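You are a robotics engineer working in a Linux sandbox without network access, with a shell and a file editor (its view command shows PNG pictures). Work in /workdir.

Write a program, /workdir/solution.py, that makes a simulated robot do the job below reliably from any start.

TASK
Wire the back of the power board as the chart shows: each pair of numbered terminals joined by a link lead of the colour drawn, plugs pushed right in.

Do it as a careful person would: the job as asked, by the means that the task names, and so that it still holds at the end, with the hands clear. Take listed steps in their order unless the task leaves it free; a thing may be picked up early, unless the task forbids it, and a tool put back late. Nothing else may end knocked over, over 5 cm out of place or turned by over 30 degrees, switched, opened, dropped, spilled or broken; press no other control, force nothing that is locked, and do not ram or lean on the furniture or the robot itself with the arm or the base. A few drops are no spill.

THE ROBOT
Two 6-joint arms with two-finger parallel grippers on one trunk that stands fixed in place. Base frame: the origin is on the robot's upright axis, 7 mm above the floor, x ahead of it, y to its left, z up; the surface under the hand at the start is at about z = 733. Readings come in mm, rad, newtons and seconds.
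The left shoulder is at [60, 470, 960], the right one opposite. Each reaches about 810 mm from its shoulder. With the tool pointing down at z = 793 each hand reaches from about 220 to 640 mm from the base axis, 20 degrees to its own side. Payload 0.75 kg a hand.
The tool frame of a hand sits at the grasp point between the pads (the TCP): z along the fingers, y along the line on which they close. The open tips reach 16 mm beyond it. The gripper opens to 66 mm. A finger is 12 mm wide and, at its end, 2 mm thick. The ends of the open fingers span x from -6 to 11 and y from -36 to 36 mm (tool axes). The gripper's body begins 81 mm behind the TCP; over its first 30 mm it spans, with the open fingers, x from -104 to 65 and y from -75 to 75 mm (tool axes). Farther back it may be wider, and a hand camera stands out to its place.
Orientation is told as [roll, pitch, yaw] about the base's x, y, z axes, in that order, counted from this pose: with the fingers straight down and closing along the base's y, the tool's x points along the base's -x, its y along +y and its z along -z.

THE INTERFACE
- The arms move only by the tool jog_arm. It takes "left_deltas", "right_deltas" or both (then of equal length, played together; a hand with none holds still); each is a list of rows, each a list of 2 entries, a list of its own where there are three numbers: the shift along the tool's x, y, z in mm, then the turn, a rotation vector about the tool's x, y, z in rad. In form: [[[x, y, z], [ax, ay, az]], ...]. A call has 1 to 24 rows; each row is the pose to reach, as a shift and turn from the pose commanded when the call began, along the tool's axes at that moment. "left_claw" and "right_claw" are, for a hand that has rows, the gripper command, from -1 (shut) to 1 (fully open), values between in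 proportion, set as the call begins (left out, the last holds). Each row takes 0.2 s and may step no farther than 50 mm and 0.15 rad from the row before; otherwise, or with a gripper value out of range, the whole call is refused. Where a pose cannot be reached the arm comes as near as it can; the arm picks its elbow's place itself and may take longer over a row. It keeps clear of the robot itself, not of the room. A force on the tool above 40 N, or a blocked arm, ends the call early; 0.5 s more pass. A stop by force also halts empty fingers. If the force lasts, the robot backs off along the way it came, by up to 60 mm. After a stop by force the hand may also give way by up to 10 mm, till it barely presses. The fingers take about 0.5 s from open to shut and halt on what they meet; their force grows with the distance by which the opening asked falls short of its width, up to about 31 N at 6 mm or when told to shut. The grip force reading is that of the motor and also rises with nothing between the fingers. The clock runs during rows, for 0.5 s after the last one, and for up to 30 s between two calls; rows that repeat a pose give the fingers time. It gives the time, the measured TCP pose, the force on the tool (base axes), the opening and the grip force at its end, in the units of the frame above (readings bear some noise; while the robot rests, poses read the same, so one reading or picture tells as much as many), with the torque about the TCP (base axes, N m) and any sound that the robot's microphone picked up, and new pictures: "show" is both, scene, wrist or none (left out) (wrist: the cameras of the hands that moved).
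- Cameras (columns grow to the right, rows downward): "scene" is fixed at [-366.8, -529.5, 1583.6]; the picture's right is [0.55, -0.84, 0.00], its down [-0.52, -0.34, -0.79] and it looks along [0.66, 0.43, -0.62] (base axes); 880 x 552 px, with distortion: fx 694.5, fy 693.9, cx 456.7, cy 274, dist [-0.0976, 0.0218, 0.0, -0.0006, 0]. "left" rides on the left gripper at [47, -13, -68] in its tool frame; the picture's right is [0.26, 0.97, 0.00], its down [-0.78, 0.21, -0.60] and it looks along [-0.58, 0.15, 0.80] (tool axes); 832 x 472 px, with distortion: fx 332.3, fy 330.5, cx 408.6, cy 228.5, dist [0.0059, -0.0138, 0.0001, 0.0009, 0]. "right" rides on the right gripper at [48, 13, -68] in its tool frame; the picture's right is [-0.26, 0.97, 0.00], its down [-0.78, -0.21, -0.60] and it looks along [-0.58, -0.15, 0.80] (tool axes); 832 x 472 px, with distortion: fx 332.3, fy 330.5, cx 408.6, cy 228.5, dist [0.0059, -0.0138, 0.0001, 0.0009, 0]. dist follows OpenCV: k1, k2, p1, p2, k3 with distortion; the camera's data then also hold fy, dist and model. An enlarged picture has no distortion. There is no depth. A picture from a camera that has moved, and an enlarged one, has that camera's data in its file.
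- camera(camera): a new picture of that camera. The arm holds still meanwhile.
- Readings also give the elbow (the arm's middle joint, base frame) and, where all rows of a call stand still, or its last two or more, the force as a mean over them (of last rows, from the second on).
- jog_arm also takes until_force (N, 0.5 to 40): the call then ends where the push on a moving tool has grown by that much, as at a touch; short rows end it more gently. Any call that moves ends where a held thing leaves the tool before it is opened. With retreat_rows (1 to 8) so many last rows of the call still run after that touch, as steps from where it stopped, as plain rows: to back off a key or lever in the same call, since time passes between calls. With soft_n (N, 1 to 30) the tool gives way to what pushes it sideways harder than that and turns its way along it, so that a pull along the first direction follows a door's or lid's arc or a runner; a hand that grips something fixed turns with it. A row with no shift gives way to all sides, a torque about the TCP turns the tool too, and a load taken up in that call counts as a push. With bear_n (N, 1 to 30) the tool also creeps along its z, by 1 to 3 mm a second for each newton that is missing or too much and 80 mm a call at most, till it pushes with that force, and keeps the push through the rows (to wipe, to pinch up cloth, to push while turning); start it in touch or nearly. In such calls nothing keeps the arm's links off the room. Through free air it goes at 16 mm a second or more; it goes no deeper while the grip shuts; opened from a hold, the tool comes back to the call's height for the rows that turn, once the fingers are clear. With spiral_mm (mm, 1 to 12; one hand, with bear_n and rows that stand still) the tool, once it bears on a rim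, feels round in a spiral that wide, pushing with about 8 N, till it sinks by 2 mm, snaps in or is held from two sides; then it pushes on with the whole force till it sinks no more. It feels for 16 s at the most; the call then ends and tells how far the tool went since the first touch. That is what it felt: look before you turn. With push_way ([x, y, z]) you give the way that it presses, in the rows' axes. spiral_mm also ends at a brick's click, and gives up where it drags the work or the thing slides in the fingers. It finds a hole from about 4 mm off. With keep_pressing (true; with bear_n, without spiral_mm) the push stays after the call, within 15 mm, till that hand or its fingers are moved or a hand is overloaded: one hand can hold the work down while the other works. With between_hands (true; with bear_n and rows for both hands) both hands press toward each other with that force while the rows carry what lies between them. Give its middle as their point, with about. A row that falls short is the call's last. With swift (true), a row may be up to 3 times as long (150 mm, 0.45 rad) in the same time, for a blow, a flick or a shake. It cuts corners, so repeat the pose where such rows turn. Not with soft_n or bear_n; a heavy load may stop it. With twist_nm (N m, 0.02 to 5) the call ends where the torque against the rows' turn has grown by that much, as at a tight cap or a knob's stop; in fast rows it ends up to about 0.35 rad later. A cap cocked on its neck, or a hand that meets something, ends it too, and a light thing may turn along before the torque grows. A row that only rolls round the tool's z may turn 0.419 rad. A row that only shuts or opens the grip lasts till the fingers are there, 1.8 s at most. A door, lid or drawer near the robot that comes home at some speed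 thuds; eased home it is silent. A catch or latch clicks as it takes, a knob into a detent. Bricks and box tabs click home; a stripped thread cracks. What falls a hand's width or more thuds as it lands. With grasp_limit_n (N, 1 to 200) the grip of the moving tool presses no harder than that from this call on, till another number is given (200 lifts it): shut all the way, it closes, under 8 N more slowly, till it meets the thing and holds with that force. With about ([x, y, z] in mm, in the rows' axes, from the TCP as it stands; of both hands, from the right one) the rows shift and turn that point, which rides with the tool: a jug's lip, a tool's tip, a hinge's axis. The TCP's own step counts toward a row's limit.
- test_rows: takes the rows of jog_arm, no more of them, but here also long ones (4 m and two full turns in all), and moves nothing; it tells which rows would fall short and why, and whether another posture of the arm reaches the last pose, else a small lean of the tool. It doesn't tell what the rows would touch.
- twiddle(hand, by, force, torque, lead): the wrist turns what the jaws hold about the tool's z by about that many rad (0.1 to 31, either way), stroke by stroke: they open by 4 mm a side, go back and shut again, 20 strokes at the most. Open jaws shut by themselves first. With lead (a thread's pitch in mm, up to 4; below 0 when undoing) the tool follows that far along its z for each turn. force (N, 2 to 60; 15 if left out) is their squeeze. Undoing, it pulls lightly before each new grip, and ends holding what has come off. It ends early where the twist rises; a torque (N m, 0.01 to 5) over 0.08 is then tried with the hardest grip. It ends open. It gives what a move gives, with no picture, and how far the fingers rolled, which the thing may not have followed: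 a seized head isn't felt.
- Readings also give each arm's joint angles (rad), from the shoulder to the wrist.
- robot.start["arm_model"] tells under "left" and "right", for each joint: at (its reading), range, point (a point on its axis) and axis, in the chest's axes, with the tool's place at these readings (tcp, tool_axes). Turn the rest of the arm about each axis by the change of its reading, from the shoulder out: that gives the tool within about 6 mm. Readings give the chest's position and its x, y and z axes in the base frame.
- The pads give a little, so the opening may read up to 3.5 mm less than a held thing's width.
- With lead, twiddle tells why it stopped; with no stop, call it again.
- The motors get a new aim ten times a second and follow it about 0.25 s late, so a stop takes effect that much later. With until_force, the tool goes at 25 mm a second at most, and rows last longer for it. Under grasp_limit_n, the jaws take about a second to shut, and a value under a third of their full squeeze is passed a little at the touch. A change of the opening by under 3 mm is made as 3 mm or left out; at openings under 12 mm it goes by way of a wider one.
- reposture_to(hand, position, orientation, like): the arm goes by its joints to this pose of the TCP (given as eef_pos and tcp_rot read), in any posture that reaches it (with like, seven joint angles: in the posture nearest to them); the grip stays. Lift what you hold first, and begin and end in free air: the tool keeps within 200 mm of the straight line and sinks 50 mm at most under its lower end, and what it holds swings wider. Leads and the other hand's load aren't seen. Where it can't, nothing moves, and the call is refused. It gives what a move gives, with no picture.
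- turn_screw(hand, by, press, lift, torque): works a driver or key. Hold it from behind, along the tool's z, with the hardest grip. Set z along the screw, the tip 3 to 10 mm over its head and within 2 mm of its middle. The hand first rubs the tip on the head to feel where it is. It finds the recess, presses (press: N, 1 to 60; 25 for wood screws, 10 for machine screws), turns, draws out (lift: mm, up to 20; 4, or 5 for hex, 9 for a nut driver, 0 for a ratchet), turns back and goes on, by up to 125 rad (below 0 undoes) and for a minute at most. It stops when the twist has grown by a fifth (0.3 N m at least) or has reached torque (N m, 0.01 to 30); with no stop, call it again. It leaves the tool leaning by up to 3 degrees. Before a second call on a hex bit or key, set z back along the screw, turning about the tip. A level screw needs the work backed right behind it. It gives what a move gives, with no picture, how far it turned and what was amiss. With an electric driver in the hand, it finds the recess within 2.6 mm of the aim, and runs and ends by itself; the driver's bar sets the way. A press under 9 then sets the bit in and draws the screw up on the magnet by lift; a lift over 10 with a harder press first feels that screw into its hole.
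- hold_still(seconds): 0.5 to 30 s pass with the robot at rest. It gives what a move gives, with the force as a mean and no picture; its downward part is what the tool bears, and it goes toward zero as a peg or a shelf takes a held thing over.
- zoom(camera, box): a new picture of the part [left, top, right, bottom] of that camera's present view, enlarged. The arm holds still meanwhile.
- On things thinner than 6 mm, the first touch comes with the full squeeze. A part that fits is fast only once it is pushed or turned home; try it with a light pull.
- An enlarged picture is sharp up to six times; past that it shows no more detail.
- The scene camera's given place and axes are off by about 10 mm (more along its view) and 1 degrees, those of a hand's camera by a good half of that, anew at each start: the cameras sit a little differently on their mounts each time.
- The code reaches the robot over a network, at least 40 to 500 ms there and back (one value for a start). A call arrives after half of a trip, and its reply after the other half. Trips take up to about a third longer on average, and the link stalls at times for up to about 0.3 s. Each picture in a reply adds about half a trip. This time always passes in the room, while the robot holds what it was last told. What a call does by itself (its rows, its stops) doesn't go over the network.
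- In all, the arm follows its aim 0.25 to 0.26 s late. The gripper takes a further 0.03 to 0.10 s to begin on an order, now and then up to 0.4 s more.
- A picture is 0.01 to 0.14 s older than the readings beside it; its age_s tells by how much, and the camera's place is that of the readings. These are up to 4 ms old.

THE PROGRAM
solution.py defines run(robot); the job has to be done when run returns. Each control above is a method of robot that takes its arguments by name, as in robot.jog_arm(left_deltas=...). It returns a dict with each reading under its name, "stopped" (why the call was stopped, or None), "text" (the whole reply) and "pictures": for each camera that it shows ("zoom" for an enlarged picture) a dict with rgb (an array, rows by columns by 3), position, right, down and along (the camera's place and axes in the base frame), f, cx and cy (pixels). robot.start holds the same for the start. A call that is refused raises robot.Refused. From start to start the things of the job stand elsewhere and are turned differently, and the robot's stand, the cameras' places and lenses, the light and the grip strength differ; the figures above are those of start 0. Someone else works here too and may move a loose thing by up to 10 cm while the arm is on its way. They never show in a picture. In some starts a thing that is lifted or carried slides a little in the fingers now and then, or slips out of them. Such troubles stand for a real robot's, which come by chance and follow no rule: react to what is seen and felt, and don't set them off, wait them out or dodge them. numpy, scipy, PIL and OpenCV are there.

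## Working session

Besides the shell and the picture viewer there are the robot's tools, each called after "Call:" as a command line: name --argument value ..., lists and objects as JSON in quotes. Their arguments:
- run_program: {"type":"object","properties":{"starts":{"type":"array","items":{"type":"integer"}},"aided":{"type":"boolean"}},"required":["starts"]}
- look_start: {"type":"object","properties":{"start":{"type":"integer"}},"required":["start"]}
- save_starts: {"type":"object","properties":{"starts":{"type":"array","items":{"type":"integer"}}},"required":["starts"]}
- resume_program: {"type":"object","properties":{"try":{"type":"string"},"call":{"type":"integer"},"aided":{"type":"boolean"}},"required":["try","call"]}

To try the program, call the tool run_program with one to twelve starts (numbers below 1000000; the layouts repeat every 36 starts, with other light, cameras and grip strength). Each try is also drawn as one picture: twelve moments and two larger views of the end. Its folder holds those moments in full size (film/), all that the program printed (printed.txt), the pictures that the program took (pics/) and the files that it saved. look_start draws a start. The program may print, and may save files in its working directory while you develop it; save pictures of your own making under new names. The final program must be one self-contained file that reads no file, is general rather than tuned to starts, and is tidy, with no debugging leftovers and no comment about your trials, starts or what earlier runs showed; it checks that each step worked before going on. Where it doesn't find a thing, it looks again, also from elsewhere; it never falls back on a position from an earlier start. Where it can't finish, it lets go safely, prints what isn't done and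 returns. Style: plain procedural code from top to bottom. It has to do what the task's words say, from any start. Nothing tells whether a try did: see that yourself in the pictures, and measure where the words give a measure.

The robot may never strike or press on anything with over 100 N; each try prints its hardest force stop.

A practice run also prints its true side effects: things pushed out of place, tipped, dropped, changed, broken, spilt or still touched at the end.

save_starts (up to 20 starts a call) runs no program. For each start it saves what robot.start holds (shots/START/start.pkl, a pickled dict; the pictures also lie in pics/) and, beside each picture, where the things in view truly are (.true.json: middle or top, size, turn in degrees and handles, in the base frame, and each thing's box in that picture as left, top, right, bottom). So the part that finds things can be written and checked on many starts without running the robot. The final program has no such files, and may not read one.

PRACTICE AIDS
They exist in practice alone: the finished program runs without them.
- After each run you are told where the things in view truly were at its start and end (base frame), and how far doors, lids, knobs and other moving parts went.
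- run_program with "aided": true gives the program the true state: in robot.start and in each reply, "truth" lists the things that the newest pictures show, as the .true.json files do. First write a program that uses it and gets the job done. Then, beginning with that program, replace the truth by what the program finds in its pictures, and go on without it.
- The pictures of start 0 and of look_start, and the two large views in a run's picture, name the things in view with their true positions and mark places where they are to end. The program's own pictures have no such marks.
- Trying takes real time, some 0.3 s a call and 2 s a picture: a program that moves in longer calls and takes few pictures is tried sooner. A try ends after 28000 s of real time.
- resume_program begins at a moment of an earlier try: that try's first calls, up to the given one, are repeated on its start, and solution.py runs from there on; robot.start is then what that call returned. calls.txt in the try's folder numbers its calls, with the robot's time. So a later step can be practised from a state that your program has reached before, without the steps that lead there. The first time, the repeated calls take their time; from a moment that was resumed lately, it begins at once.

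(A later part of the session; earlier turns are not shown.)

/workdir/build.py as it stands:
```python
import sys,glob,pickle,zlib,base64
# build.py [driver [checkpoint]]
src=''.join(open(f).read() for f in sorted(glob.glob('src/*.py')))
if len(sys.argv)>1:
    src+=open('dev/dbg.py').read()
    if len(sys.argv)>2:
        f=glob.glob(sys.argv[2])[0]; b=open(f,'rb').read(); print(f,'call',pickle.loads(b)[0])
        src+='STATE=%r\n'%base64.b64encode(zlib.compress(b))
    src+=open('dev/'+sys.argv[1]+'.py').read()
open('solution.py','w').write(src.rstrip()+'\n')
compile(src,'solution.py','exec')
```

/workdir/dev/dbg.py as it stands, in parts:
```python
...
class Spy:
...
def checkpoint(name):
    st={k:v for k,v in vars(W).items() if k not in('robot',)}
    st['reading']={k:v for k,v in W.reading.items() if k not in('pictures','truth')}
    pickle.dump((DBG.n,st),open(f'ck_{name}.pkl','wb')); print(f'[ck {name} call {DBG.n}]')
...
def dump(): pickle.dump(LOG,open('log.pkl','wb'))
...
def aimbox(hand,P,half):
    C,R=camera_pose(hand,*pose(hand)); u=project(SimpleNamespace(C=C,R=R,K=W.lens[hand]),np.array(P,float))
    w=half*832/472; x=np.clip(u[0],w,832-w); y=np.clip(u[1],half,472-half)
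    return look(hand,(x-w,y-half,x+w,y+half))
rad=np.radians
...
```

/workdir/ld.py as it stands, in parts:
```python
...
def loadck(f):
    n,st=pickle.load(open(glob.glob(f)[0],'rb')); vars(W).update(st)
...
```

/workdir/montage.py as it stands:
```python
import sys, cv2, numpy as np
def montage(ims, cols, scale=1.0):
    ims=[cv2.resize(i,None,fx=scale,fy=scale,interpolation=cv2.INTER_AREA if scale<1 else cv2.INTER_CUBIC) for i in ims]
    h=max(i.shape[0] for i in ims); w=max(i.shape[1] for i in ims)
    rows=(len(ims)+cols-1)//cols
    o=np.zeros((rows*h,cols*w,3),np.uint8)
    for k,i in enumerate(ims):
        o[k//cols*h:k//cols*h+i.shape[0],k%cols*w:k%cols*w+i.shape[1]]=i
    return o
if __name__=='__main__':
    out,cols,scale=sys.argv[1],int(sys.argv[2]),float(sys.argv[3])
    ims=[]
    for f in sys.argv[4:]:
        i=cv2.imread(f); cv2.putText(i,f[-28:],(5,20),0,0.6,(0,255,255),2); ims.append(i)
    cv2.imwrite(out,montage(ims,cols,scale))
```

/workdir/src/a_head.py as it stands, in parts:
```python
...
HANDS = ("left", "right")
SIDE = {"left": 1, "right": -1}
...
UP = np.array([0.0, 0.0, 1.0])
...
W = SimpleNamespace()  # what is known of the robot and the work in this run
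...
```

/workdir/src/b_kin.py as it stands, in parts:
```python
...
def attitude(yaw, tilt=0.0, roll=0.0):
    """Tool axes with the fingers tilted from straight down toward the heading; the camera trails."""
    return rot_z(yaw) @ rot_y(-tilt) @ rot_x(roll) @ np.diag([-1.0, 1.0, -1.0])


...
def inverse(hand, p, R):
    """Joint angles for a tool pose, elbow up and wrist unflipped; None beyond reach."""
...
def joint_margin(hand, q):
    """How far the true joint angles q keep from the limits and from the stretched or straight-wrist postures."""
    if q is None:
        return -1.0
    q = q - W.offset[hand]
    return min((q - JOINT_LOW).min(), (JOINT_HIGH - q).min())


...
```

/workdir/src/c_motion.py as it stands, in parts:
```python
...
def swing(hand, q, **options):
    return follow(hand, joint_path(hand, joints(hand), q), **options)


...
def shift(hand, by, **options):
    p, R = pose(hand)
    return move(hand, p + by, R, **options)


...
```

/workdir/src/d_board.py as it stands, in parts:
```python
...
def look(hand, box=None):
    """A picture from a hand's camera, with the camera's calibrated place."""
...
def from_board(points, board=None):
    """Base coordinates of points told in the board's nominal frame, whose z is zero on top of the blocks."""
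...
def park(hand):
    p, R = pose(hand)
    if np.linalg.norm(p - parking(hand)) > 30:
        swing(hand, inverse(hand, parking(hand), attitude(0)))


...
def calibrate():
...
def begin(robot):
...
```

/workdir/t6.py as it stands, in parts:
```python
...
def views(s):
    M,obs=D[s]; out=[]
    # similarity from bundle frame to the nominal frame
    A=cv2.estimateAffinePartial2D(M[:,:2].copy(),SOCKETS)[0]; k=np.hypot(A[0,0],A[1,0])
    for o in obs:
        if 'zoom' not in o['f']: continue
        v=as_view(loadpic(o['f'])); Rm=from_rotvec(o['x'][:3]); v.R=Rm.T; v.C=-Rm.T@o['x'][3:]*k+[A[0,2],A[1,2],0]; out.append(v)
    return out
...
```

View /workdir/start0/pics/000_scene.png

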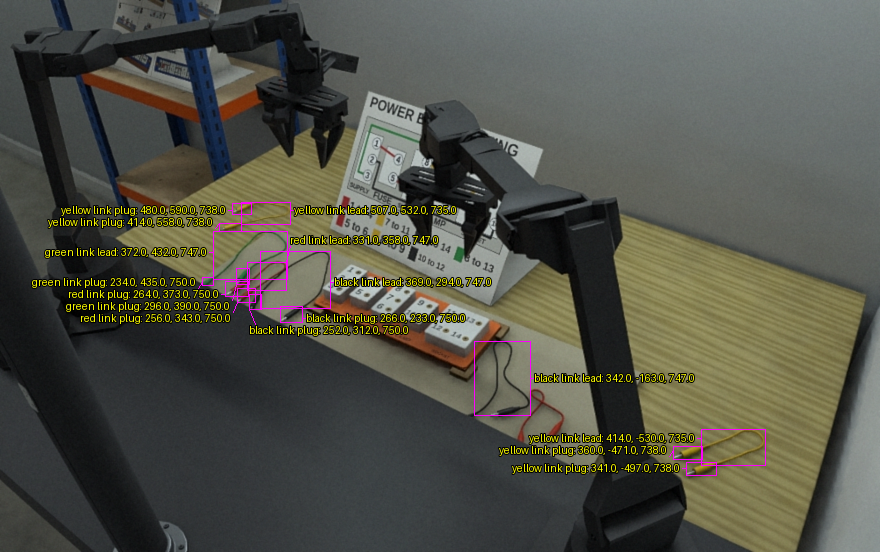

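```bash
cd /workdir && cat > dev/e14.py <<'EOF'
def run(robot):
    t0=time.process_time(); begin(Spy(robot)); calibrate()
    print(W.board,len(W.sightings),round(time.process_time()-t0))
    park('right'); checkpoint('cal'); out=[]
    for h in HANDS:
        s=SIDE[h]
        for bx,by,z in ((-130,300,170),(-130,520,170)):
            p=from_board([bx,by*s,z]); p[0]=max(p[0],270)
            q=inverse(h,p,attitude(0,-.1)); swing(h,q); v=look(h); out.append((h,'survey',v,DBG.truth))
        ps=[t for o in out[-2:] for t in o[3] if 'plug' in t['name'] and t['centre'][1]*s>W.board[1]*s]
        done=set()
        for t in ps:
            if t['name'] in done: continue
            a=(rad(t['yaw']-90)+np.pi/2)%np.pi-np.pi/2; P=np.array(t['centre']); q=inverse(h,P+UP*75,attitude(a))
            if joint_margin(h,q)<0 or P[0]<250: continue
            done.add(t['name']); swing(h,q); v=aimbox(h,P,100); out.append((h,'close',v,DBG.truth))
        shift(h,UP*80); park(h)
    for o in out: o[2].rgb=cv2.imencode('.png',o[2].rgb)[1]
    pickle.dump(out,open('views.pkl','wb'))
EOF
python3 build.py e14; df -h /workdir | tail -1
```

```text
/dev/vda        252G  1.7G   80G   3% /
```

Call:
run_program --starts '[0,2,5,10,17,23]' --aided true

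```text
start 0: the program ran to its end; ended at 95 s after 61 calls; force stops 0; side effects: none; picture: runs/022_start0/film.png
truly, at the start (base frame, mm): yellow link lead middle [507.0, 532.0, 735.0]; yellow link plug middle [480.0, 590.0, 738.0], turned 77.0 degrees; yellow link plug middle [414.0, 558.0, 738.0], turned 66.0 degrees; green link lead middle [372.0, 432.0, 747.0]; green link plug middle [234.0, 435.0, 750.0], turned 93.0 degrees; green link plug middle [296.0, 390.0, 750.0], turned 107.0 degrees; red link lead middle [331.0, 358.0, 747.0]; red link plug middle [264.0, 373.0, 750.0], turned 84.0 degrees; red link plug middle [256.0, 343.0, 750.0], turned 92.0 degrees; black link lead middle [369.0, 294.0, 747.0]; black link plug middle [252.0, 312.0, 750.0], turned 113.0 degrees; black link plug middle [266.0, 233.0, 750.0], turned 85.0 degrees; yellow link lead middle [414.0, -530.0, 735.0]; yellow link plug middle [360.0, -471.0, 738.0], turned 54.0 degrees; yellow link plug middle [341.0, -497.0, 738.0], turned 54.0 degrees; black link lead middle [342.0, -163.0, 747.0]
truly, at the end (base frame, mm): yellow link lead middle [507.0, 532.0, 735.0]; yellow link plug middle [480.0, 590.0, 738.0], turned 77.0 degrees; yellow link plug middle [414.0, 558.0, 738.0], turned 66.0 degrees; green link lead middle [372.0, 432.0, 747.0]; green link plug middle [234.0, 435.0, 750.0], turned 93.0 degrees; green link plug middle [296.0, 390.0, 750.0], turned 107.0 degrees; red link lead middle [331.0, 358.0, 747.0]; red link plug middle [264.0, 373.0, 750.0], turned 84.0 degrees; red link plug middle [256.0, 343.0, 750.0], turned 92.0 degrees; black link lead middle [369.0, 294.0, 747.0]; black link plug middle [252.0, 312.0, 750.0], turned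 113.0 degrees; black link plug middle [266.0, 233.0, 750.0], turned 85.0 degrees; yellow link lead middle [414.0, -530.0, 735.0]; yellow link plug middle [360.0, -471.0, 738.0], turned 54.0 degrees; yellow link plug middle [341.0, -497.0, 738.0], turned 54.0 degrees; black link lead middle [342.0, -163.0, 747.0]
[368.05  43.61 785.82   0.02   1.  ] 18 5
[ck cal call 39]

start 2: the program ran to its end; ended at 80 s after 61 calls; force stops 0; side effects: none; picture: runs/022_start2/film.png
truly, at the start (base frame, mm): yellow link lead middle [582.0, 331.0, 737.0]; yellow link plug middle [528.0, 388.0, 740.0], turned 55.0 degrees; yellow link plug middle [510.0, 361.0, 740.0], turned 55.0 degrees; green link lead middle [551.0, 204.0, 753.0]; green link plug middle [495.0, 221.0, 751.0], turned 36.0 degrees; green link plug middle [442.0, 251.0, 751.0], turned 74.0 degrees; red link lead middle [509.0, 143.0, 750.0]; red link plug middle [453.0, 197.0, 752.0], turned 35.0 degrees; red link plug middle [459.0, 83.0, 752.0], turned 158.0 degrees; black link lead middle [533.0, 80.0, 748.0]; black link plug middle [438.0, 151.0, 751.0], turned 57.0 degrees; black link plug middle [435.0, 121.0, 751.0], turned 86.0 degrees; yellow link lead middle [538.0, -656.0, 737.0]; yellow link plug middle [519.0, -595.0, 740.0], turned 64.0 degrees; yellow link plug middle [446.0, -623.0, 740.0], turned 50.0 degrees; black link lead middle [442.0, -345.0, 749.0]
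truly, at the end (base frame, mm): yellow link lead middle [582.0, 331.0, 737.0]; yellow link plug middle [528.0, 388.0, 740.0], turned 55.0 degrees; yellow link plug middle [510.0, 361.0, 740.0], turned 55.0 degrees; green link lead middle [551.0, 204.0, 753.0]; green link plug middle [495.0, 221.0, 751.0], turned 36.0 degrees; green link plug middle [442.0, 251.0, 751.0], turned 74.0 degrees; red link lead middle [509.0, 143.0, 750.0]; red link plug middle [453.0, 197.0, 752.0], turned 35.0 degrees; red link plug middle [459.0, 83.0, 752.0], turned 158.0 degrees; black link lead middle [533.0, 80.0, 748.0]; black link plug middle [438.0, 151.0, 751.0], turned 57.0 degrees; black link plug middle [435.0, 121.0, 751.0], turned 86.0 degrees; yellow link lead middle [538.0, -656.0, 737.0]; yellow link plug middle [519.0, -595.0, 740.0], turned 64.0 degrees; yellow link plug middle [446.0, -623.0, 740.0], turned 50.0 degrees; black link lead middle [442.0, -345.0, 749.0]
[ 511.75 -133.3   783.67   -0.18    0.93] 18 6
[ck cal call 39]

start 5: the program ran to its end; ended at 138 s after 73 calls; force stops 0; side effects: none; picture: runs/022_start5/film.png
truly, at the start (base frame, mm): yellow link lead middle [433.0, 564.0, 751.0]; yellow link plug middle [369.0, 613.0, 753.0], turned 69.0 degrees; yellow link plug middle [358.0, 583.0, 753.0], turned 70.0 degrees; green link lead middle [431.0, 449.0, 761.0]; green link plug middle [316.0, 430.0, 765.0], turned 138.0 degrees; green link plug middle [338.0, 428.0, 764.0], turned 123.0 degrees; red link lead middle [414.0, 366.0, 762.0]; red link plug middle [330.0, 395.0, 765.0], turned 76.0 degrees; red link plug middle [371.0, 353.0, 764.0], turned 58.0 degrees; black link lead middle [449.0, 317.0,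 762.0]; black link plug middle [350.0, 305.0, 765.0], turned 96.0 degrees; black link plug middle [364.0, 234.0, 765.0], turned 153.0 degrees; yellow link lead middle [545.0, -388.0, 751.0]; yellow link plug middle [475.0, -424.0, 753.0], turned 129.0 degrees; yellow link plug middle [495.0, -449.0, 753.0], turned 128.0 degrees; black link lead middle [495.0, -155.0, 762.0]
truly, at the end (base frame, mm): yellow link lead middle [433.0, 564.0, 751.0]; yellow link plug middle [369.0, 613.0, 753.0], turned 69.0 degrees; yellow link plug middle [358.0, 583.0, 753.0], turned 70.0 degrees; green link lead middle [431.0, 449.0, 761.0]; green link plug middle [316.0, 430.0, 765.0], turned 138.0 degrees; green link plug middle [338.0, 428.0, 764.0], turned 123.0 degrees; red link lead middle [414.0, 366.0, 762.0]; red link plug middle [330.0, 395.0, 765.0], turned 76.0 degrees; red link plug middle [371.0, 353.0, 764.0], turned 58.0 degrees; black link lead middle [449.0, 317.0, 762.0]; black link plug middle [350.0, 305.0, 765.0], turned 96.0 degrees; black link plug middle [364.0, 234.0, 765.0], turned 153.0 degrees; yellow link lead middle [545.0, -388.0, 751.0]; yellow link plug middle [475.0, -424.0, 753.0], turned 129.0 degrees; yellow link plug middle [495.0, -449.0, 753.0], turned 128.0 degrees; black link lead middle [495.0, -155.0, 762.0]
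[484.49  71.   797.99   0.04   0.93] 19 8
[ck cal call 51]

start 10: the program ran to its end; ended at 121 s after 71 calls; force stops 0; side effects: none; picture: runs/022_start10/film.png
truly, at the start (base frame, mm): yellow link lead middle [619.0, 622.0, 749.0]; yellow link plug middle [543.0, 617.0, 749.0], turned 86.0 degrees; yellow link plug middle [543.0, 627.0, 749.0], turned 83.0 degrees; green link lead middle [502.0, 411.0, 758.0]; green link plug middle [414.0, 428.0, 760.0], turned 28.0 degrees; green link plug middle [405.0, 390.0, 761.0], turned 88.0 degrees; red link lead middle [436.0, 328.0, 758.0]; red link plug middle [382.0, 380.0, 760.0], turned 72.0 degrees; red link plug middle [368.0, 333.0, 760.0], turned 45.0 degrees; black link lead middle [476.0, 319.0, 758.0]; black link plug middle [385.0, 244.0, 760.0], turned 100.0 degrees; black link plug middle [387.0, 282.0, 760.0], turned 93.0 degrees; yellow link lead middle [618.0, -491.0, 746.0]; yellow link plug middle [557.0, -441.0, 749.0], turned 62.0 degrees; yellow link plug middle [542.0, -469.0, 749.0], turned 62.0 degrees; black link lead middle [520.0, -102.0, 757.0]
truly, at the end (base frame, mm): yellow link lead middle [619.0, 622.0, 749.0]; yellow link plug middle [543.0, 617.0, 749.0], turned 86.0 degrees; yellow link plug middle [543.0, 627.0, 749.0], turned 83.0 degrees; green link lead middle [502.0, 411.0, 758.0]; green link plug middle [414.0, 428.0, 760.0], turned 28.0 degrees; green link plug middle [405.0, 390.0, 761.0], turned 88.0 degrees; red link lead middle [436.0, 328.0, 758.0]; red link plug middle [382.0, 380.0, 760.0], turned 72.0 degrees; red link plug middle [368.0, 333.0, 760.0], turned 45.0 degrees; black link lead middle [476.0, 319.0, 758.0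]; black link plug middle [385.0, 244.0, 760.0], turned 100.0 degrees; black link plug middle [387.0, 282.0, 760.0], turned 93.0 degrees; yellow link lead middle [618.0, -491.0, 746.0]; yellow link plug middle [557.0, -441.0, 749.0], turned 62.0 degrees; yellow link plug middle [542.0, -469.0, 749.0], turned 62.0 degrees; black link lead middle [520.0, -102.0, 757.0]
[519.04  73.48 793.04   0.03   0.95] 20 8
[ck cal call 49]

start 17: the program ran to its end; ended at 101 s after 71 calls; force stops 0; side effects: none; picture: runs/022_start17/film.png
truly, at the start (base frame, mm): yellow link lead middle [705.0, 343.0, 751.0]; yellow link plug middle [645.0, 395.0, 753.0], turned 61.0 degrees; yellow link plug middle [629.0, 367.0, 753.0], turned 61.0 degrees; green link lead middle [465.0, 280.0, 761.0]; green link plug middle [347.0, 249.0, 765.0], turned 140.0 degrees; green link plug middle [377.0, 246.0, 765.0], turned 83.0 degrees; red link lead middle [455.0, 197.0, 762.0]; red link plug middle [412.0, 200.0, 765.0], turned 142.0 degrees; red link plug middle [374.0, 179.0, 765.0], turned 88.0 degrees; black link lead middle [494.0, 114.0, 762.0]; black link plug middle [416.0, 134.0, 765.0], turned 143.0 degrees; black link plug middle [384.0, 126.0, 765.0], turned 32.0 degrees; yellow link lead middle [574.0, -653.0, 751.0]; yellow link plug middle [531.0, -570.0, 753.0], turned 36.0 degrees; yellow link plug middle [492.0, -700.0, 753.0], turned 119.0 degrees; black link lead middle [491.0, -322.0, 762.0]
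truly, at the end (base frame, mm): yellow link lead middle [705.0, 343.0, 751.0]; yellow link plug middle [645.0, 395.0, 753.0], turned 61.0 degrees; yellow link plug middle [629.0, 367.0, 753.0], turned 61.0 degrees; green link lead middle [465.0, 280.0, 761.0]; green link plug middle [347.0, 249.0, 765.0], turned 140.0 degrees; green link plug middle [377.0, 246.0, 765.0], turned 83.0 degrees; red link lead middle [455.0, 197.0, 762.0]; red link plug middle [412.0, 200.0, 765.0], turned 142.0 degrees; red link plug middle [374.0, 179.0, 765.0], turned 88.0 degrees; black link lead middle [494.0, 114.0, 762.0]; black link plug middle [416.0, 134.0, 765.0], turned 143.0 degrees; black link plug middle [384.0, 126.0, 765.0], turned 32.0 degrees; yellow link lead middle [574.0, -653.0, 751.0]; yellow link plug middle [531.0, -570.0, 753.0], turned 36.0 degrees; yellow link plug middle [492.0, -700.0, 753.0], turned 119.0 degrees; black link lead middle [491.0, -322.0, 762.0]
[ 484.34 -104.09  797.54   -0.06    0.96] 21 8
[ck cal call 49]

start 23: the program ran to its end; ended at 122 s after 71 calls; force stops 0; side effects: none; picture: runs/022_start23/film.png
truly, at the start (base frame, mm): yellow link lead middle [540.0, 508.0, 749.0]; yellow link plug middle [481.0, 562.0, 752.0], turned 59.0 degrees; yellow link plug middle [465.0, 534.0, 752.0], turned 59.0 degrees; green link lead middle [473.0, 290.0, 761.0]; green link plug middle [401.0, 316.0, 763.0], turned 154.0 degrees; green link plug middle [367.0, 323.0, 763.0], turned 35.0 degrees; red link lead middle [419.0, 263.0, 761.0]; red link plug middle [348.0, 275.0, 763.0], turned 93.0 degrees; red link plug middle [350.0, 245.0, 763.0], turned 93.0 degrees; black link lead middle [473.0, 213.0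, 761.0]; black link plug middle [352.0, 209.0, 763.0], turned 94.0 degrees; black link plug middle [376.0, 160.0, 763.0], turned 131.0 degrees; yellow link lead middle [596.0, -592.0, 749.0]; yellow link plug middle [530.0, -548.0, 752.0], turned 67.0 degrees; yellow link plug middle [518.0, -577.0, 752.0], turned 67.0 degrees; black link lead middle [484.0, -249.0, 760.0]
truly, at the end (base frame, mm): yellow link lead middle [540.0, 508.0, 749.0]; yellow link plug middle [481.0, 562.0, 752.0], turned 59.0 degrees; yellow link plug middle [465.0, 534.0, 752.0], turned 59.0 degrees; green link lead middle [473.0, 290.0, 761.0]; green link plug middle [401.0, 316.0, 763.0], turned 154.0 degrees; green link plug middle [367.0, 323.0, 763.0], turned 35.0 degrees; red link lead middle [419.0, 263.0, 761.0]; red link plug middle [348.0, 275.0, 763.0], turned 93.0 degrees; red link plug middle [350.0, 245.0, 763.0], turned 93.0 degrees; black link lead middle [473.0, 213.0, 761.0]; black link plug middle [352.0, 209.0, 763.0], turned 94.0 degrees; black link plug middle [376.0, 160.0, 763.0], turned 131.0 degrees; yellow link lead middle [596.0, -592.0, 749.0]; yellow link plug middle [530.0, -548.0, 752.0], turned 67.0 degrees; yellow link plug middle [518.0, -577.0, 752.0], turned 67.0 degrees; black link lead middle [484.0, -249.0, 760.0]
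[486.   -31.4  797.38   0.04   0.96] 20 8
[ck cal call 49]
```

```bash
cd /workdir && cat >> ld.py <<'EOF'
def loadviews(d):
    out=pickle.load(open(d+'/views.pkl','rb'))
    for o in out: o[2].rgb=cv2.imdecode(o[2].rgb,1)
    return out
EOF
cat > t20.py <<'EOF'
exec(open('ld.py').read())
ims=[];cl=[]
for d in sorted(glob.glob('runs/022*')):
    o=loadviews(d); ims.append(o[0][2].rgb[...,::-1]); cl+=[x[2].rgb[...,::-1] for x in o if x[1]=='close']
    print(d,[x[2].rgb.shape for x in o][:3])
cv2.imwrite('tmp/m.png',montage(ims,2,0.85)); cv2.imwrite('tmp/m1.png',montage([c[:,c.shape[1]//2-c.shape[0]//2:c.shape[1]//2+c.shape[0]//2] for c in cl],8,0.4))
EOF
python3 t20.py
```

```text
runs/022_start0 [(474, 832, 3), (474, 832, 3), (474, 832, 3)]
runs/022_start10 [(474, 832, 3), (474, 832, 3), (474, 832, 3)]
runs/022_start17 [(474, 832, 3), (474, 832, 3), (474, 832, 3)]
runs/022_start2 [(474, 832, 3), (474, 832, 3), (474, 832, 3)]
runs/022_start23 [(474, 832, 3), (474, 832, 3), (474, 832, 3)]
runs/022_start5 [(474, 832, 3), (474, 832, 3), (474, 832, 3)]
```

View /workdir/tmp/m.png

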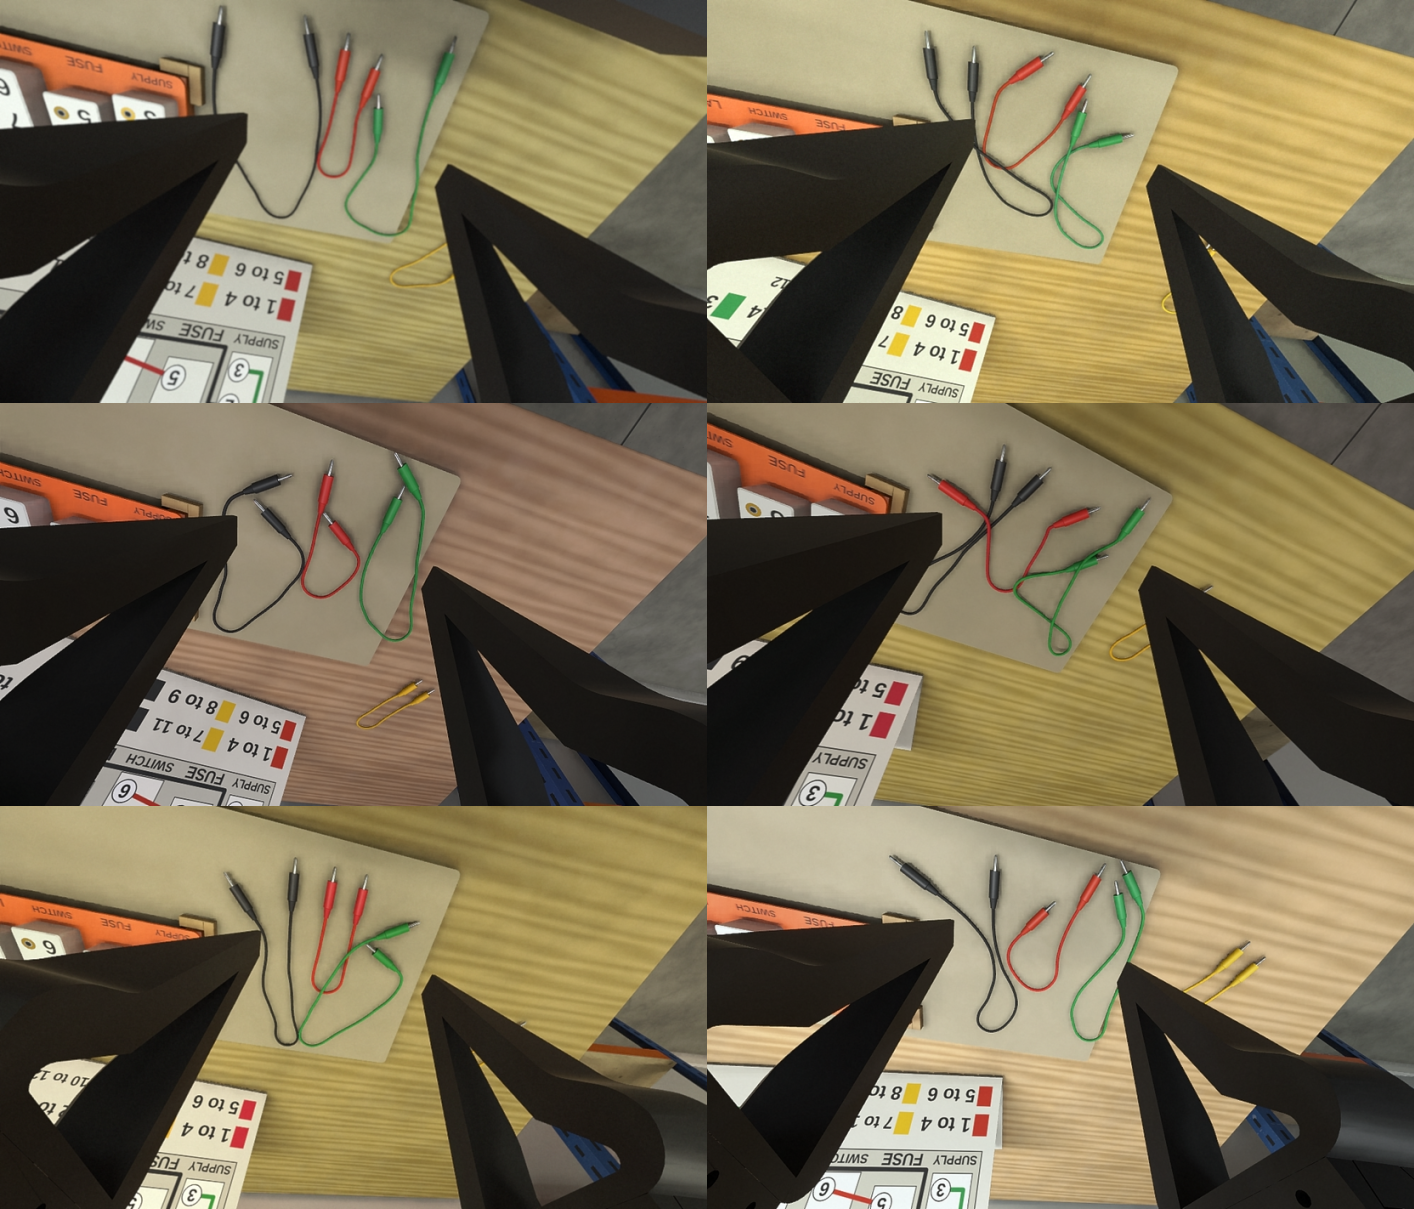

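View /workdir/tmp/m1.png

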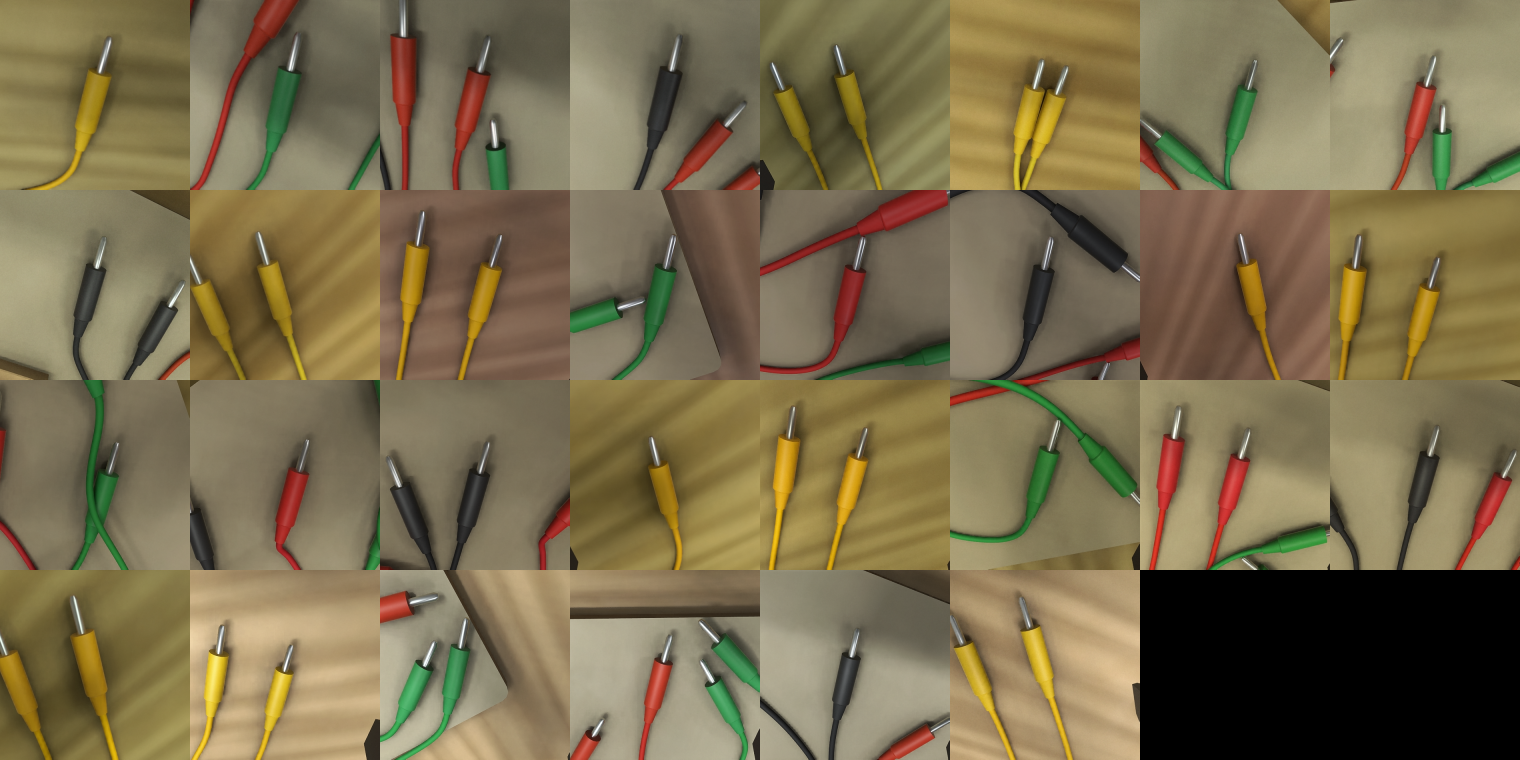

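Call:
run_program --starts '[3,7,12,20,29,33]' --aided true

```text
start 3: the program ran to its end; ended at 130 s after 71 calls; force stops 0; side effects: none; picture: runs/023_start3/film.png
truly, at the start (base frame, mm): yellow link lead middle [607.0, 560.0, 743.0]; yellow link plug middle [545.0, 600.0, 746.0], turned 67.0 degrees; yellow link plug middle [531.0, 588.0, 746.0], turned 66.0 degrees; green link lead middle [437.0, 401.0, 754.0]; green link plug middle [344.0, 421.0, 757.0], turned 94.0 degrees; green link plug middle [312.0, 407.0, 757.0], turned 101.0 degrees; red link lead middle [366.0, 360.0, 755.0]; red link plug middle [294.0, 328.0, 757.0], turned 137.0 degrees; red link plug middle [325.0, 320.0, 757.0], turned 98.0 degrees; black link lead middle [475.0, 285.0, 754.0]; black link plug middle [354.0, 282.0, 757.0], turned 97.0 degrees; black link plug middle [383.0, 239.0, 757.0], turned 120.0 degrees; yellow link lead middle [668.0, -512.0, 743.0]; yellow link plug middle [608.0, -467.0, 746.0], turned 83.0 degrees; yellow link plug middle [578.0, -526.0, 746.0], turned 88.0 degrees; black link lead middle [444.0, -171.0, 754.0]
truly, at the end (base frame, mm): yellow link lead middle [607.0, 560.0, 743.0]; yellow link plug middle [545.0, 600.0, 746.0], turned 67.0 degrees; yellow link plug middle [531.0, 588.0, 746.0], turned 66.0 degrees; green link lead middle [437.0, 401.0, 754.0]; green link plug middle [344.0, 421.0, 757.0], turned 94.0 degrees; green link plug middle [312.0, 407.0, 757.0], turned 101.0 degrees; red link lead middle [366.0, 360.0, 755.0]; red link plug middle [294.0, 328.0, 757.0], turned 137.0 degrees; red link plug middle [325.0, 320.0, 757.0], turned 98.0 degrees; black link lead middle [475.0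, 285.0, 754.0]; black link plug middle [354.0, 282.0, 757.0], turned 97.0 degrees; black link plug middle [383.0, 239.0, 757.0], turned 120.0 degrees; yellow link lead middle [668.0, -512.0, 743.0]; yellow link plug middle [608.0, -467.0, 746.0], turned 83.0 degrees; yellow link plug middle [578.0, -526.0, 746.0], turned 88.0 degrees; black link lead middle [444.0, -171.0, 754.0]
[456.26  46.58 790.46   0.03   0.96] 20 8
[ck cal call 49]

start 7: the program ran to its end; ended at 102 s after 61 calls; force stops 0; side effects: none; picture: runs/023_start7/film.png
truly, at the start (base frame, mm): yellow link lead middle [589.0, 401.0, 739.0]; yellow link plug middle [534.0, 454.0, 741.0], turned 52.0 degrees; yellow link plug middle [514.0, 429.0, 741.0], turned 52.0 degrees; green link lead middle [482.0, 242.0, 749.0]; green link plug middle [390.0, 265.0, 752.0], turned 128.0 degrees; green link plug middle [361.0, 237.0, 752.0], turned 84.0 degrees; red link lead middle [464.0, 168.0, 750.0]; red link plug middle [398.0, 201.0, 752.0], turned 64.0 degrees; red link plug middle [399.0, 164.0, 752.0], turned 98.0 degrees; black link lead middle [457.0, 113.0, 749.0]; black link plug middle [332.0, 147.0, 752.0], turned 41.0 degrees; black link plug middle [376.0, 96.0, 752.0], turned 112.0 degrees; yellow link lead middle [676.0, -605.0, 739.0]; yellow link plug middle [599.0, -590.0, 741.0], turned 91.0 degrees; yellow link plug middle [600.0, -622.0, 741.0], turned 91.0 degrees; black link lead middle [477.0, -373.0, 749.0]
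truly, at the end (base frame, mm): yellow link lead middle [589.0, 401.0, 739.0]; yellow link plug middle [534.0, 454.0, 741.0], turned 52.0 degrees; yellow link plug middle [514.0, 429.0, 741.0], turned 52.0 degrees; green link lead middle [482.0, 242.0, 749.0]; green link plug middle [390.0, 265.0, 752.0], turned 128.0 degrees; green link plug middle [361.0, 237.0, 752.0], turned 84.0 degrees; red link lead middle [464.0, 168.0, 750.0]; red link plug middle [398.0, 201.0, 752.0], turned 64.0 degrees; red link plug middle [399.0, 164.0, 752.0], turned 98.0 degrees; black link lead middle [457.0, 113.0, 749.0]; black link plug middle [332.0, 147.0, 752.0], turned 41.0 degrees; black link plug middle [376.0, 96.0, 752.0], turned 112.0 degrees; yellow link lead middle [676.0, -605.0, 739.0]; yellow link plug middle [599.0, -590.0, 741.0], turned 91.0 degrees; yellow link plug middle [600.0, -622.0, 741.0], turned 91.0 degrees; black link lead middle [477.0, -373.0, 749.0]
[464.25 -93.69 782.55  -0.03   0.92] 18 6
[ck cal call 39]

start 12: the program ran to its end; ended at 106 s after 62 calls; force stops 0; side effects: none; picture: runs/023_start12/film.png
truly, at the start (base frame, mm): yellow link lead middle [353.0, 694.0, 734.0]; yellow link plug middle [271.0, 676.0, 737.0], turned 133.0 degrees; yellow link plug middle [325.0, 608.0, 737.0], turned 147.0 degrees; green link lead middle [365.0, 385.0, 748.0]; green link plug middle [305.0, 446.0, 749.0], turned 27.0 degrees; green link plug middle [250.0, 441.0, 749.0], turned 80.0 degrees; red link lead middle [327.0, 370.0, 746.0]; red link plug middle [237.0, 418.0, 749.0], turned 61.0 degrees; red link plug middle [300.0, 347.0, 749.0], turned 62.0 degrees; black link lead middle [349.0, 292.0, 746.0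]; black link plug middle [239.0, 333.0, 749.0], turned 29.0 degrees; black link plug middle [277.0, 280.0, 749.0], turned 22.0 degrees; yellow link lead middle [415.0, -490.0, 734.0]; yellow link plug middle [333.0, -466.0, 737.0], turned 99.0 degrees; yellow link plug middle [350.0, -515.0, 737.0], turned 60.0 degrees; black link lead middle [419.0, -173.0, 746.0]
truly, at the end (base frame, mm): yellow link lead middle [353.0, 694.0, 734.0]; yellow link plug middle [271.0, 676.0, 737.0], turned 133.0 degrees; yellow link plug middle [325.0, 608.0, 737.0], turned 147.0 degrees; green link lead middle [365.0, 385.0, 748.0]; green link plug middle [305.0, 446.0, 749.0], turned 27.0 degrees; green link plug middle [250.0, 441.0, 749.0], turned 80.0 degrees; red link lead middle [327.0, 370.0, 746.0]; red link plug middle [237.0, 418.0, 749.0], turned 61.0 degrees; red link plug middle [300.0, 347.0, 749.0], turned 62.0 degrees; black link lead middle [349.0, 292.0, 746.0]; black link plug middle [239.0, 333.0, 749.0], turned 29.0 degrees; black link plug middle [277.0, 280.0, 749.0], turned 22.0 degrees; yellow link lead middle [415.0, -490.0, 734.0]; yellow link plug middle [333.0, -466.0, 737.0], turned 99.0 degrees; yellow link plug middle [350.0, -515.0, 737.0], turned 60.0 degrees; black link lead middle [419.0, -173.0, 746.0]
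[393.56  73.36 782.33   0.06   0.97] 17 6
[ck cal call 40]

start 20: the program ran to its end; ended at 98 s after 62 calls; force stops 0; side effects: none; picture: runs/023_start20/film.png
truly, at the start (base frame, mm): yellow link lead middle [676.0, 336.0, 734.0]; yellow link plug middle [609.0, 375.0, 737.0], turned 67.0 degrees; yellow link plug middle [601.0, 324.0, 737.0], turned 118.0 degrees; green link lead middle [432.0, 224.0, 745.0]; green link plug middle [311.0, 251.0, 748.0], turned 89.0 degrees; green link plug middle [340.0, 215.0, 748.0], turned 76.0 degrees; red link lead middle [343.0, 143.0, 748.0]; red link plug middle [334.0, 193.0, 748.0], turned 43.0 degrees; red link plug middle [295.0, 215.0, 748.0], turned 29.0 degrees; black link lead middle [416.0, 115.0, 745.0]; black link plug middle [305.0, 121.0, 748.0], turned 89.0 degrees; black link plug middle [303.0, 92.0, 748.0], turned 87.0 degrees; yellow link lead middle [605.0, -683.0, 734.0]; yellow link plug middle [553.0, -625.0, 737.0], turned 53.0 degrees; yellow link plug middle [534.0, -650.0, 737.0], turned 53.0 degrees; black link lead middle [405.0, -369.0, 745.0]
truly, at the end (base frame, mm): yellow link lead middle [676.0, 336.0, 734.0]; yellow link plug middle [609.0, 375.0, 737.0], turned 67.0 degrees; yellow link plug middle [601.0, 324.0, 737.0], turned 118.0 degrees; green link lead middle [432.0, 224.0, 745.0]; green link plug middle [311.0, 251.0, 748.0], turned 89.0 degrees; green link plug middle [340.0, 215.0, 748.0], turned 76.0 degrees; red link lead middle [343.0, 143.0, 748.0]; red link plug middle [334.0, 193.0, 748.0], turned 43.0 degrees; red link plug middle [295.0, 215.0, 748.0], turned 29.0 degrees; black link lead middle [416.0, 115.0, 745.0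]; black link plug middle [305.0, 121.0, 748.0], turned 89.0 degrees; black link plug middle [303.0, 92.0, 748.0], turned 87.0 degrees; yellow link lead middle [605.0, -683.0, 734.0]; yellow link plug middle [553.0, -625.0, 737.0], turned 53.0 degrees; yellow link plug middle [534.0, -650.0, 737.0], turned 53.0 degrees; black link lead middle [405.0, -369.0, 745.0]
[ 415.3  -114.84  782.01   -0.04    0.93] 16 6
[ck cal call 40]

start 29: the program ran to its end; ended at 139 s after 71 calls; force stops 0; side effects: none; picture: runs/023_start29/film.png
truly, at the start (base frame, mm): yellow link lead middle [595.0, 432.0, 734.0]; yellow link plug middle [567.0, 507.0, 736.0], turned 57.0 degrees; yellow link plug middle [511.0, 457.0, 736.0], turned 44.0 degrees; green link lead middle [386.0, 223.0, 746.0]; green link plug middle [325.0, 293.0, 748.0], turned 86.0 degrees; green link plug middle [277.0, 285.0, 748.0], turned 66.0 degrees; red link lead middle [361.0, 199.0, 745.0]; red link plug middle [291.0, 212.0, 748.0], turned 92.0 degrees; red link plug middle [292.0, 182.0, 748.0], turned 92.0 degrees; black link lead middle [394.0, 108.0, 745.0]; black link plug middle [308.0, 158.0, 748.0], turned 65.0 degrees; black link plug middle [271.0, 119.0, 748.0], turned 40.0 degrees; yellow link lead middle [634.0, -641.0, 736.0]; yellow link plug middle [549.0, -651.0, 737.0], turned 96.0 degrees; yellow link plug middle [573.0, -627.0, 736.0], turned 71.0 degrees; black link lead middle [400.0, -324.0, 746.0]
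truly, at the end (base frame, mm): yellow link lead middle [595.0, 432.0, 734.0]; yellow link plug middle [567.0, 507.0, 736.0], turned 57.0 degrees; yellow link plug middle [511.0, 457.0, 736.0], turned 44.0 degrees; green link lead middle [386.0, 223.0, 746.0]; green link plug middle [325.0, 293.0, 748.0], turned 86.0 degrees; green link plug middle [277.0, 285.0, 748.0], turned 66.0 degrees; red link lead middle [361.0, 199.0, 745.0]; red link plug middle [291.0, 212.0, 748.0], turned 92.0 degrees; red link plug middle [292.0, 182.0, 748.0], turned 92.0 degrees; black link lead middle [394.0, 108.0, 745.0]; black link plug middle [308.0, 158.0, 748.0], turned 65.0 degrees; black link plug middle [271.0, 119.0, 748.0], turned 40.0 degrees; yellow link lead middle [634.0, -641.0, 736.0]; yellow link plug middle [549.0, -651.0, 737.0], turned 96.0 degrees; yellow link plug middle [573.0, -627.0, 736.0], turned 71.0 degrees; black link lead middle [400.0, -324.0, 746.0]
[422.43 -88.54 779.07   0.03   0.94] 21 8
[ck cal call 49]

start 33: the program ran to its end; ended at 89 s after 61 calls; force stops 0; side effects: none; picture: runs/023_start33/film.png
truly, at the start (base frame, mm): yellow link lead middle [717.0, 398.0, 742.0]; yellow link plug middle [634.0, 404.0, 745.0], turned 106.0 degrees; yellow link plug middle [676.0, 315.0, 745.0], turned 147.0 degrees; green link lead middle [457.0, 260.0, 753.0]; green link plug middle [347.0, 296.0, 756.0], turned 83.0 degrees; green link plug middle [345.0, 266.0, 756.0], turned 84.0 degrees; red link lead middle [446.0, 196.0, 754.0]; red link plug middle [383.0, 234.0, 756.0], turned 96.0 degrees; red link plug middle [380.0, 191.0, 756.0], turned 68.0 degrees; black link lead middle [450.0, 142.0, 753.0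]; black link plug middle [337.0, 165.0, 756.0], turned 86.0 degrees; black link plug middle [335.0, 136.0, 756.0], turned 86.0 degrees; yellow link lead middle [450.0, -563.0, 742.0]; yellow link plug middle [369.0, -561.0, 745.0], turned 111.0 degrees; yellow link plug middle [380.0, -588.0, 745.0], turned 90.0 degrees; black link lead middle [382.0, -313.0, 753.0]
truly, at the end (base frame, mm): yellow link lead middle [717.0, 398.0, 742.0]; yellow link plug middle [634.0, 404.0, 745.0], turned 106.0 degrees; yellow link plug middle [676.0, 315.0, 745.0], turned 147.0 degrees; green link lead middle [457.0, 260.0, 753.0]; green link plug middle [347.0, 296.0, 756.0], turned 83.0 degrees; green link plug middle [345.0, 266.0, 756.0], turned 84.0 degrees; red link lead middle [446.0, 196.0, 754.0]; red link plug middle [383.0, 234.0, 756.0], turned 96.0 degrees; red link plug middle [380.0, 191.0, 756.0], turned 68.0 degrees; black link lead middle [450.0, 142.0, 753.0]; black link plug middle [337.0, 165.0, 756.0], turned 86.0 degrees; black link plug middle [335.0, 136.0, 756.0], turned 86.0 degrees; yellow link lead middle [450.0, -563.0, 742.0]; yellow link plug middle [369.0, -561.0, 745.0], turned 111.0 degrees; yellow link plug middle [380.0, -588.0, 745.0], turned 90.0 degrees; black link lead middle [382.0, -313.0, 753.0]
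[443.61 -72.69 787.27  -0.06   0.93] 18 6
[ck cal call 39]
```

```bash
cd /workdir && cat > t21.py <<'EOF'
exec(open('ld.py').read())
for d in sorted(glob.glob('runs/02[23]*')):
    o=loadviews(d); loadck(d+'/ck_cal.pkl'); acc={}
    for h,k,v,tr in o:
        if k!='survey' or h!='left': continue
        for t in tr:
            if 'plug' in t['name'] and 'box' in t:
                b=t['box']; b=b if not isinstance(b,dict) else list(b.values())[0]
                acc.setdefault(t['name'].split()[0],[]).append(v.rgb[min(473,(b[1]+b[3])//2),min(831,(b[0]+b[2])//2)])
    t=[t for t in o[0][3] if 'plug' in t['name']][0]
    print(d[5:],round(W.board[4],3),t['size'],{k:np.median(a,0).astype(int).tolist() for k,a in acc.items()})
print(t)
EOF
python3 t21.py
```

```text
022_start0 0.996 [10.0, 10.0, 50.0] {}
022_start10 0.95 [10.0, 10.0, 48.0] {}
022_start17 0.956 [10.0, 10.0, 48.0] {}
022_start2 0.929 [9.0, 9.0, 47.0] {}
022_start23 0.964 [10.0, 10.0, 48.0] {}
022_start5 0.927 [9.0, 9.0, 47.0] {}
023_start12 0.972 [10.0, 10.0, 49.0] {}
023_start20 0.925 [9.0, 9.0, 46.0] {}
023_start29 0.939 [9.0, 9.0, 47.0] {}
023_start3 0.958 [10.0, 10.0, 48.0] {}
023_start33 0.932 [9.0, 9.0, 47.0] {}
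023_start7 0.925 [9.0, 9.0, 46.0] {}
{'name': 'yellow link plug', 'centre': [534.0, 454.0, 741.0], 'size': [9.0, 9.0, 46.0], 'yaw': 52.0, 'tilt': 90, 'foot_top_z': [737.0, 746.0]}
```

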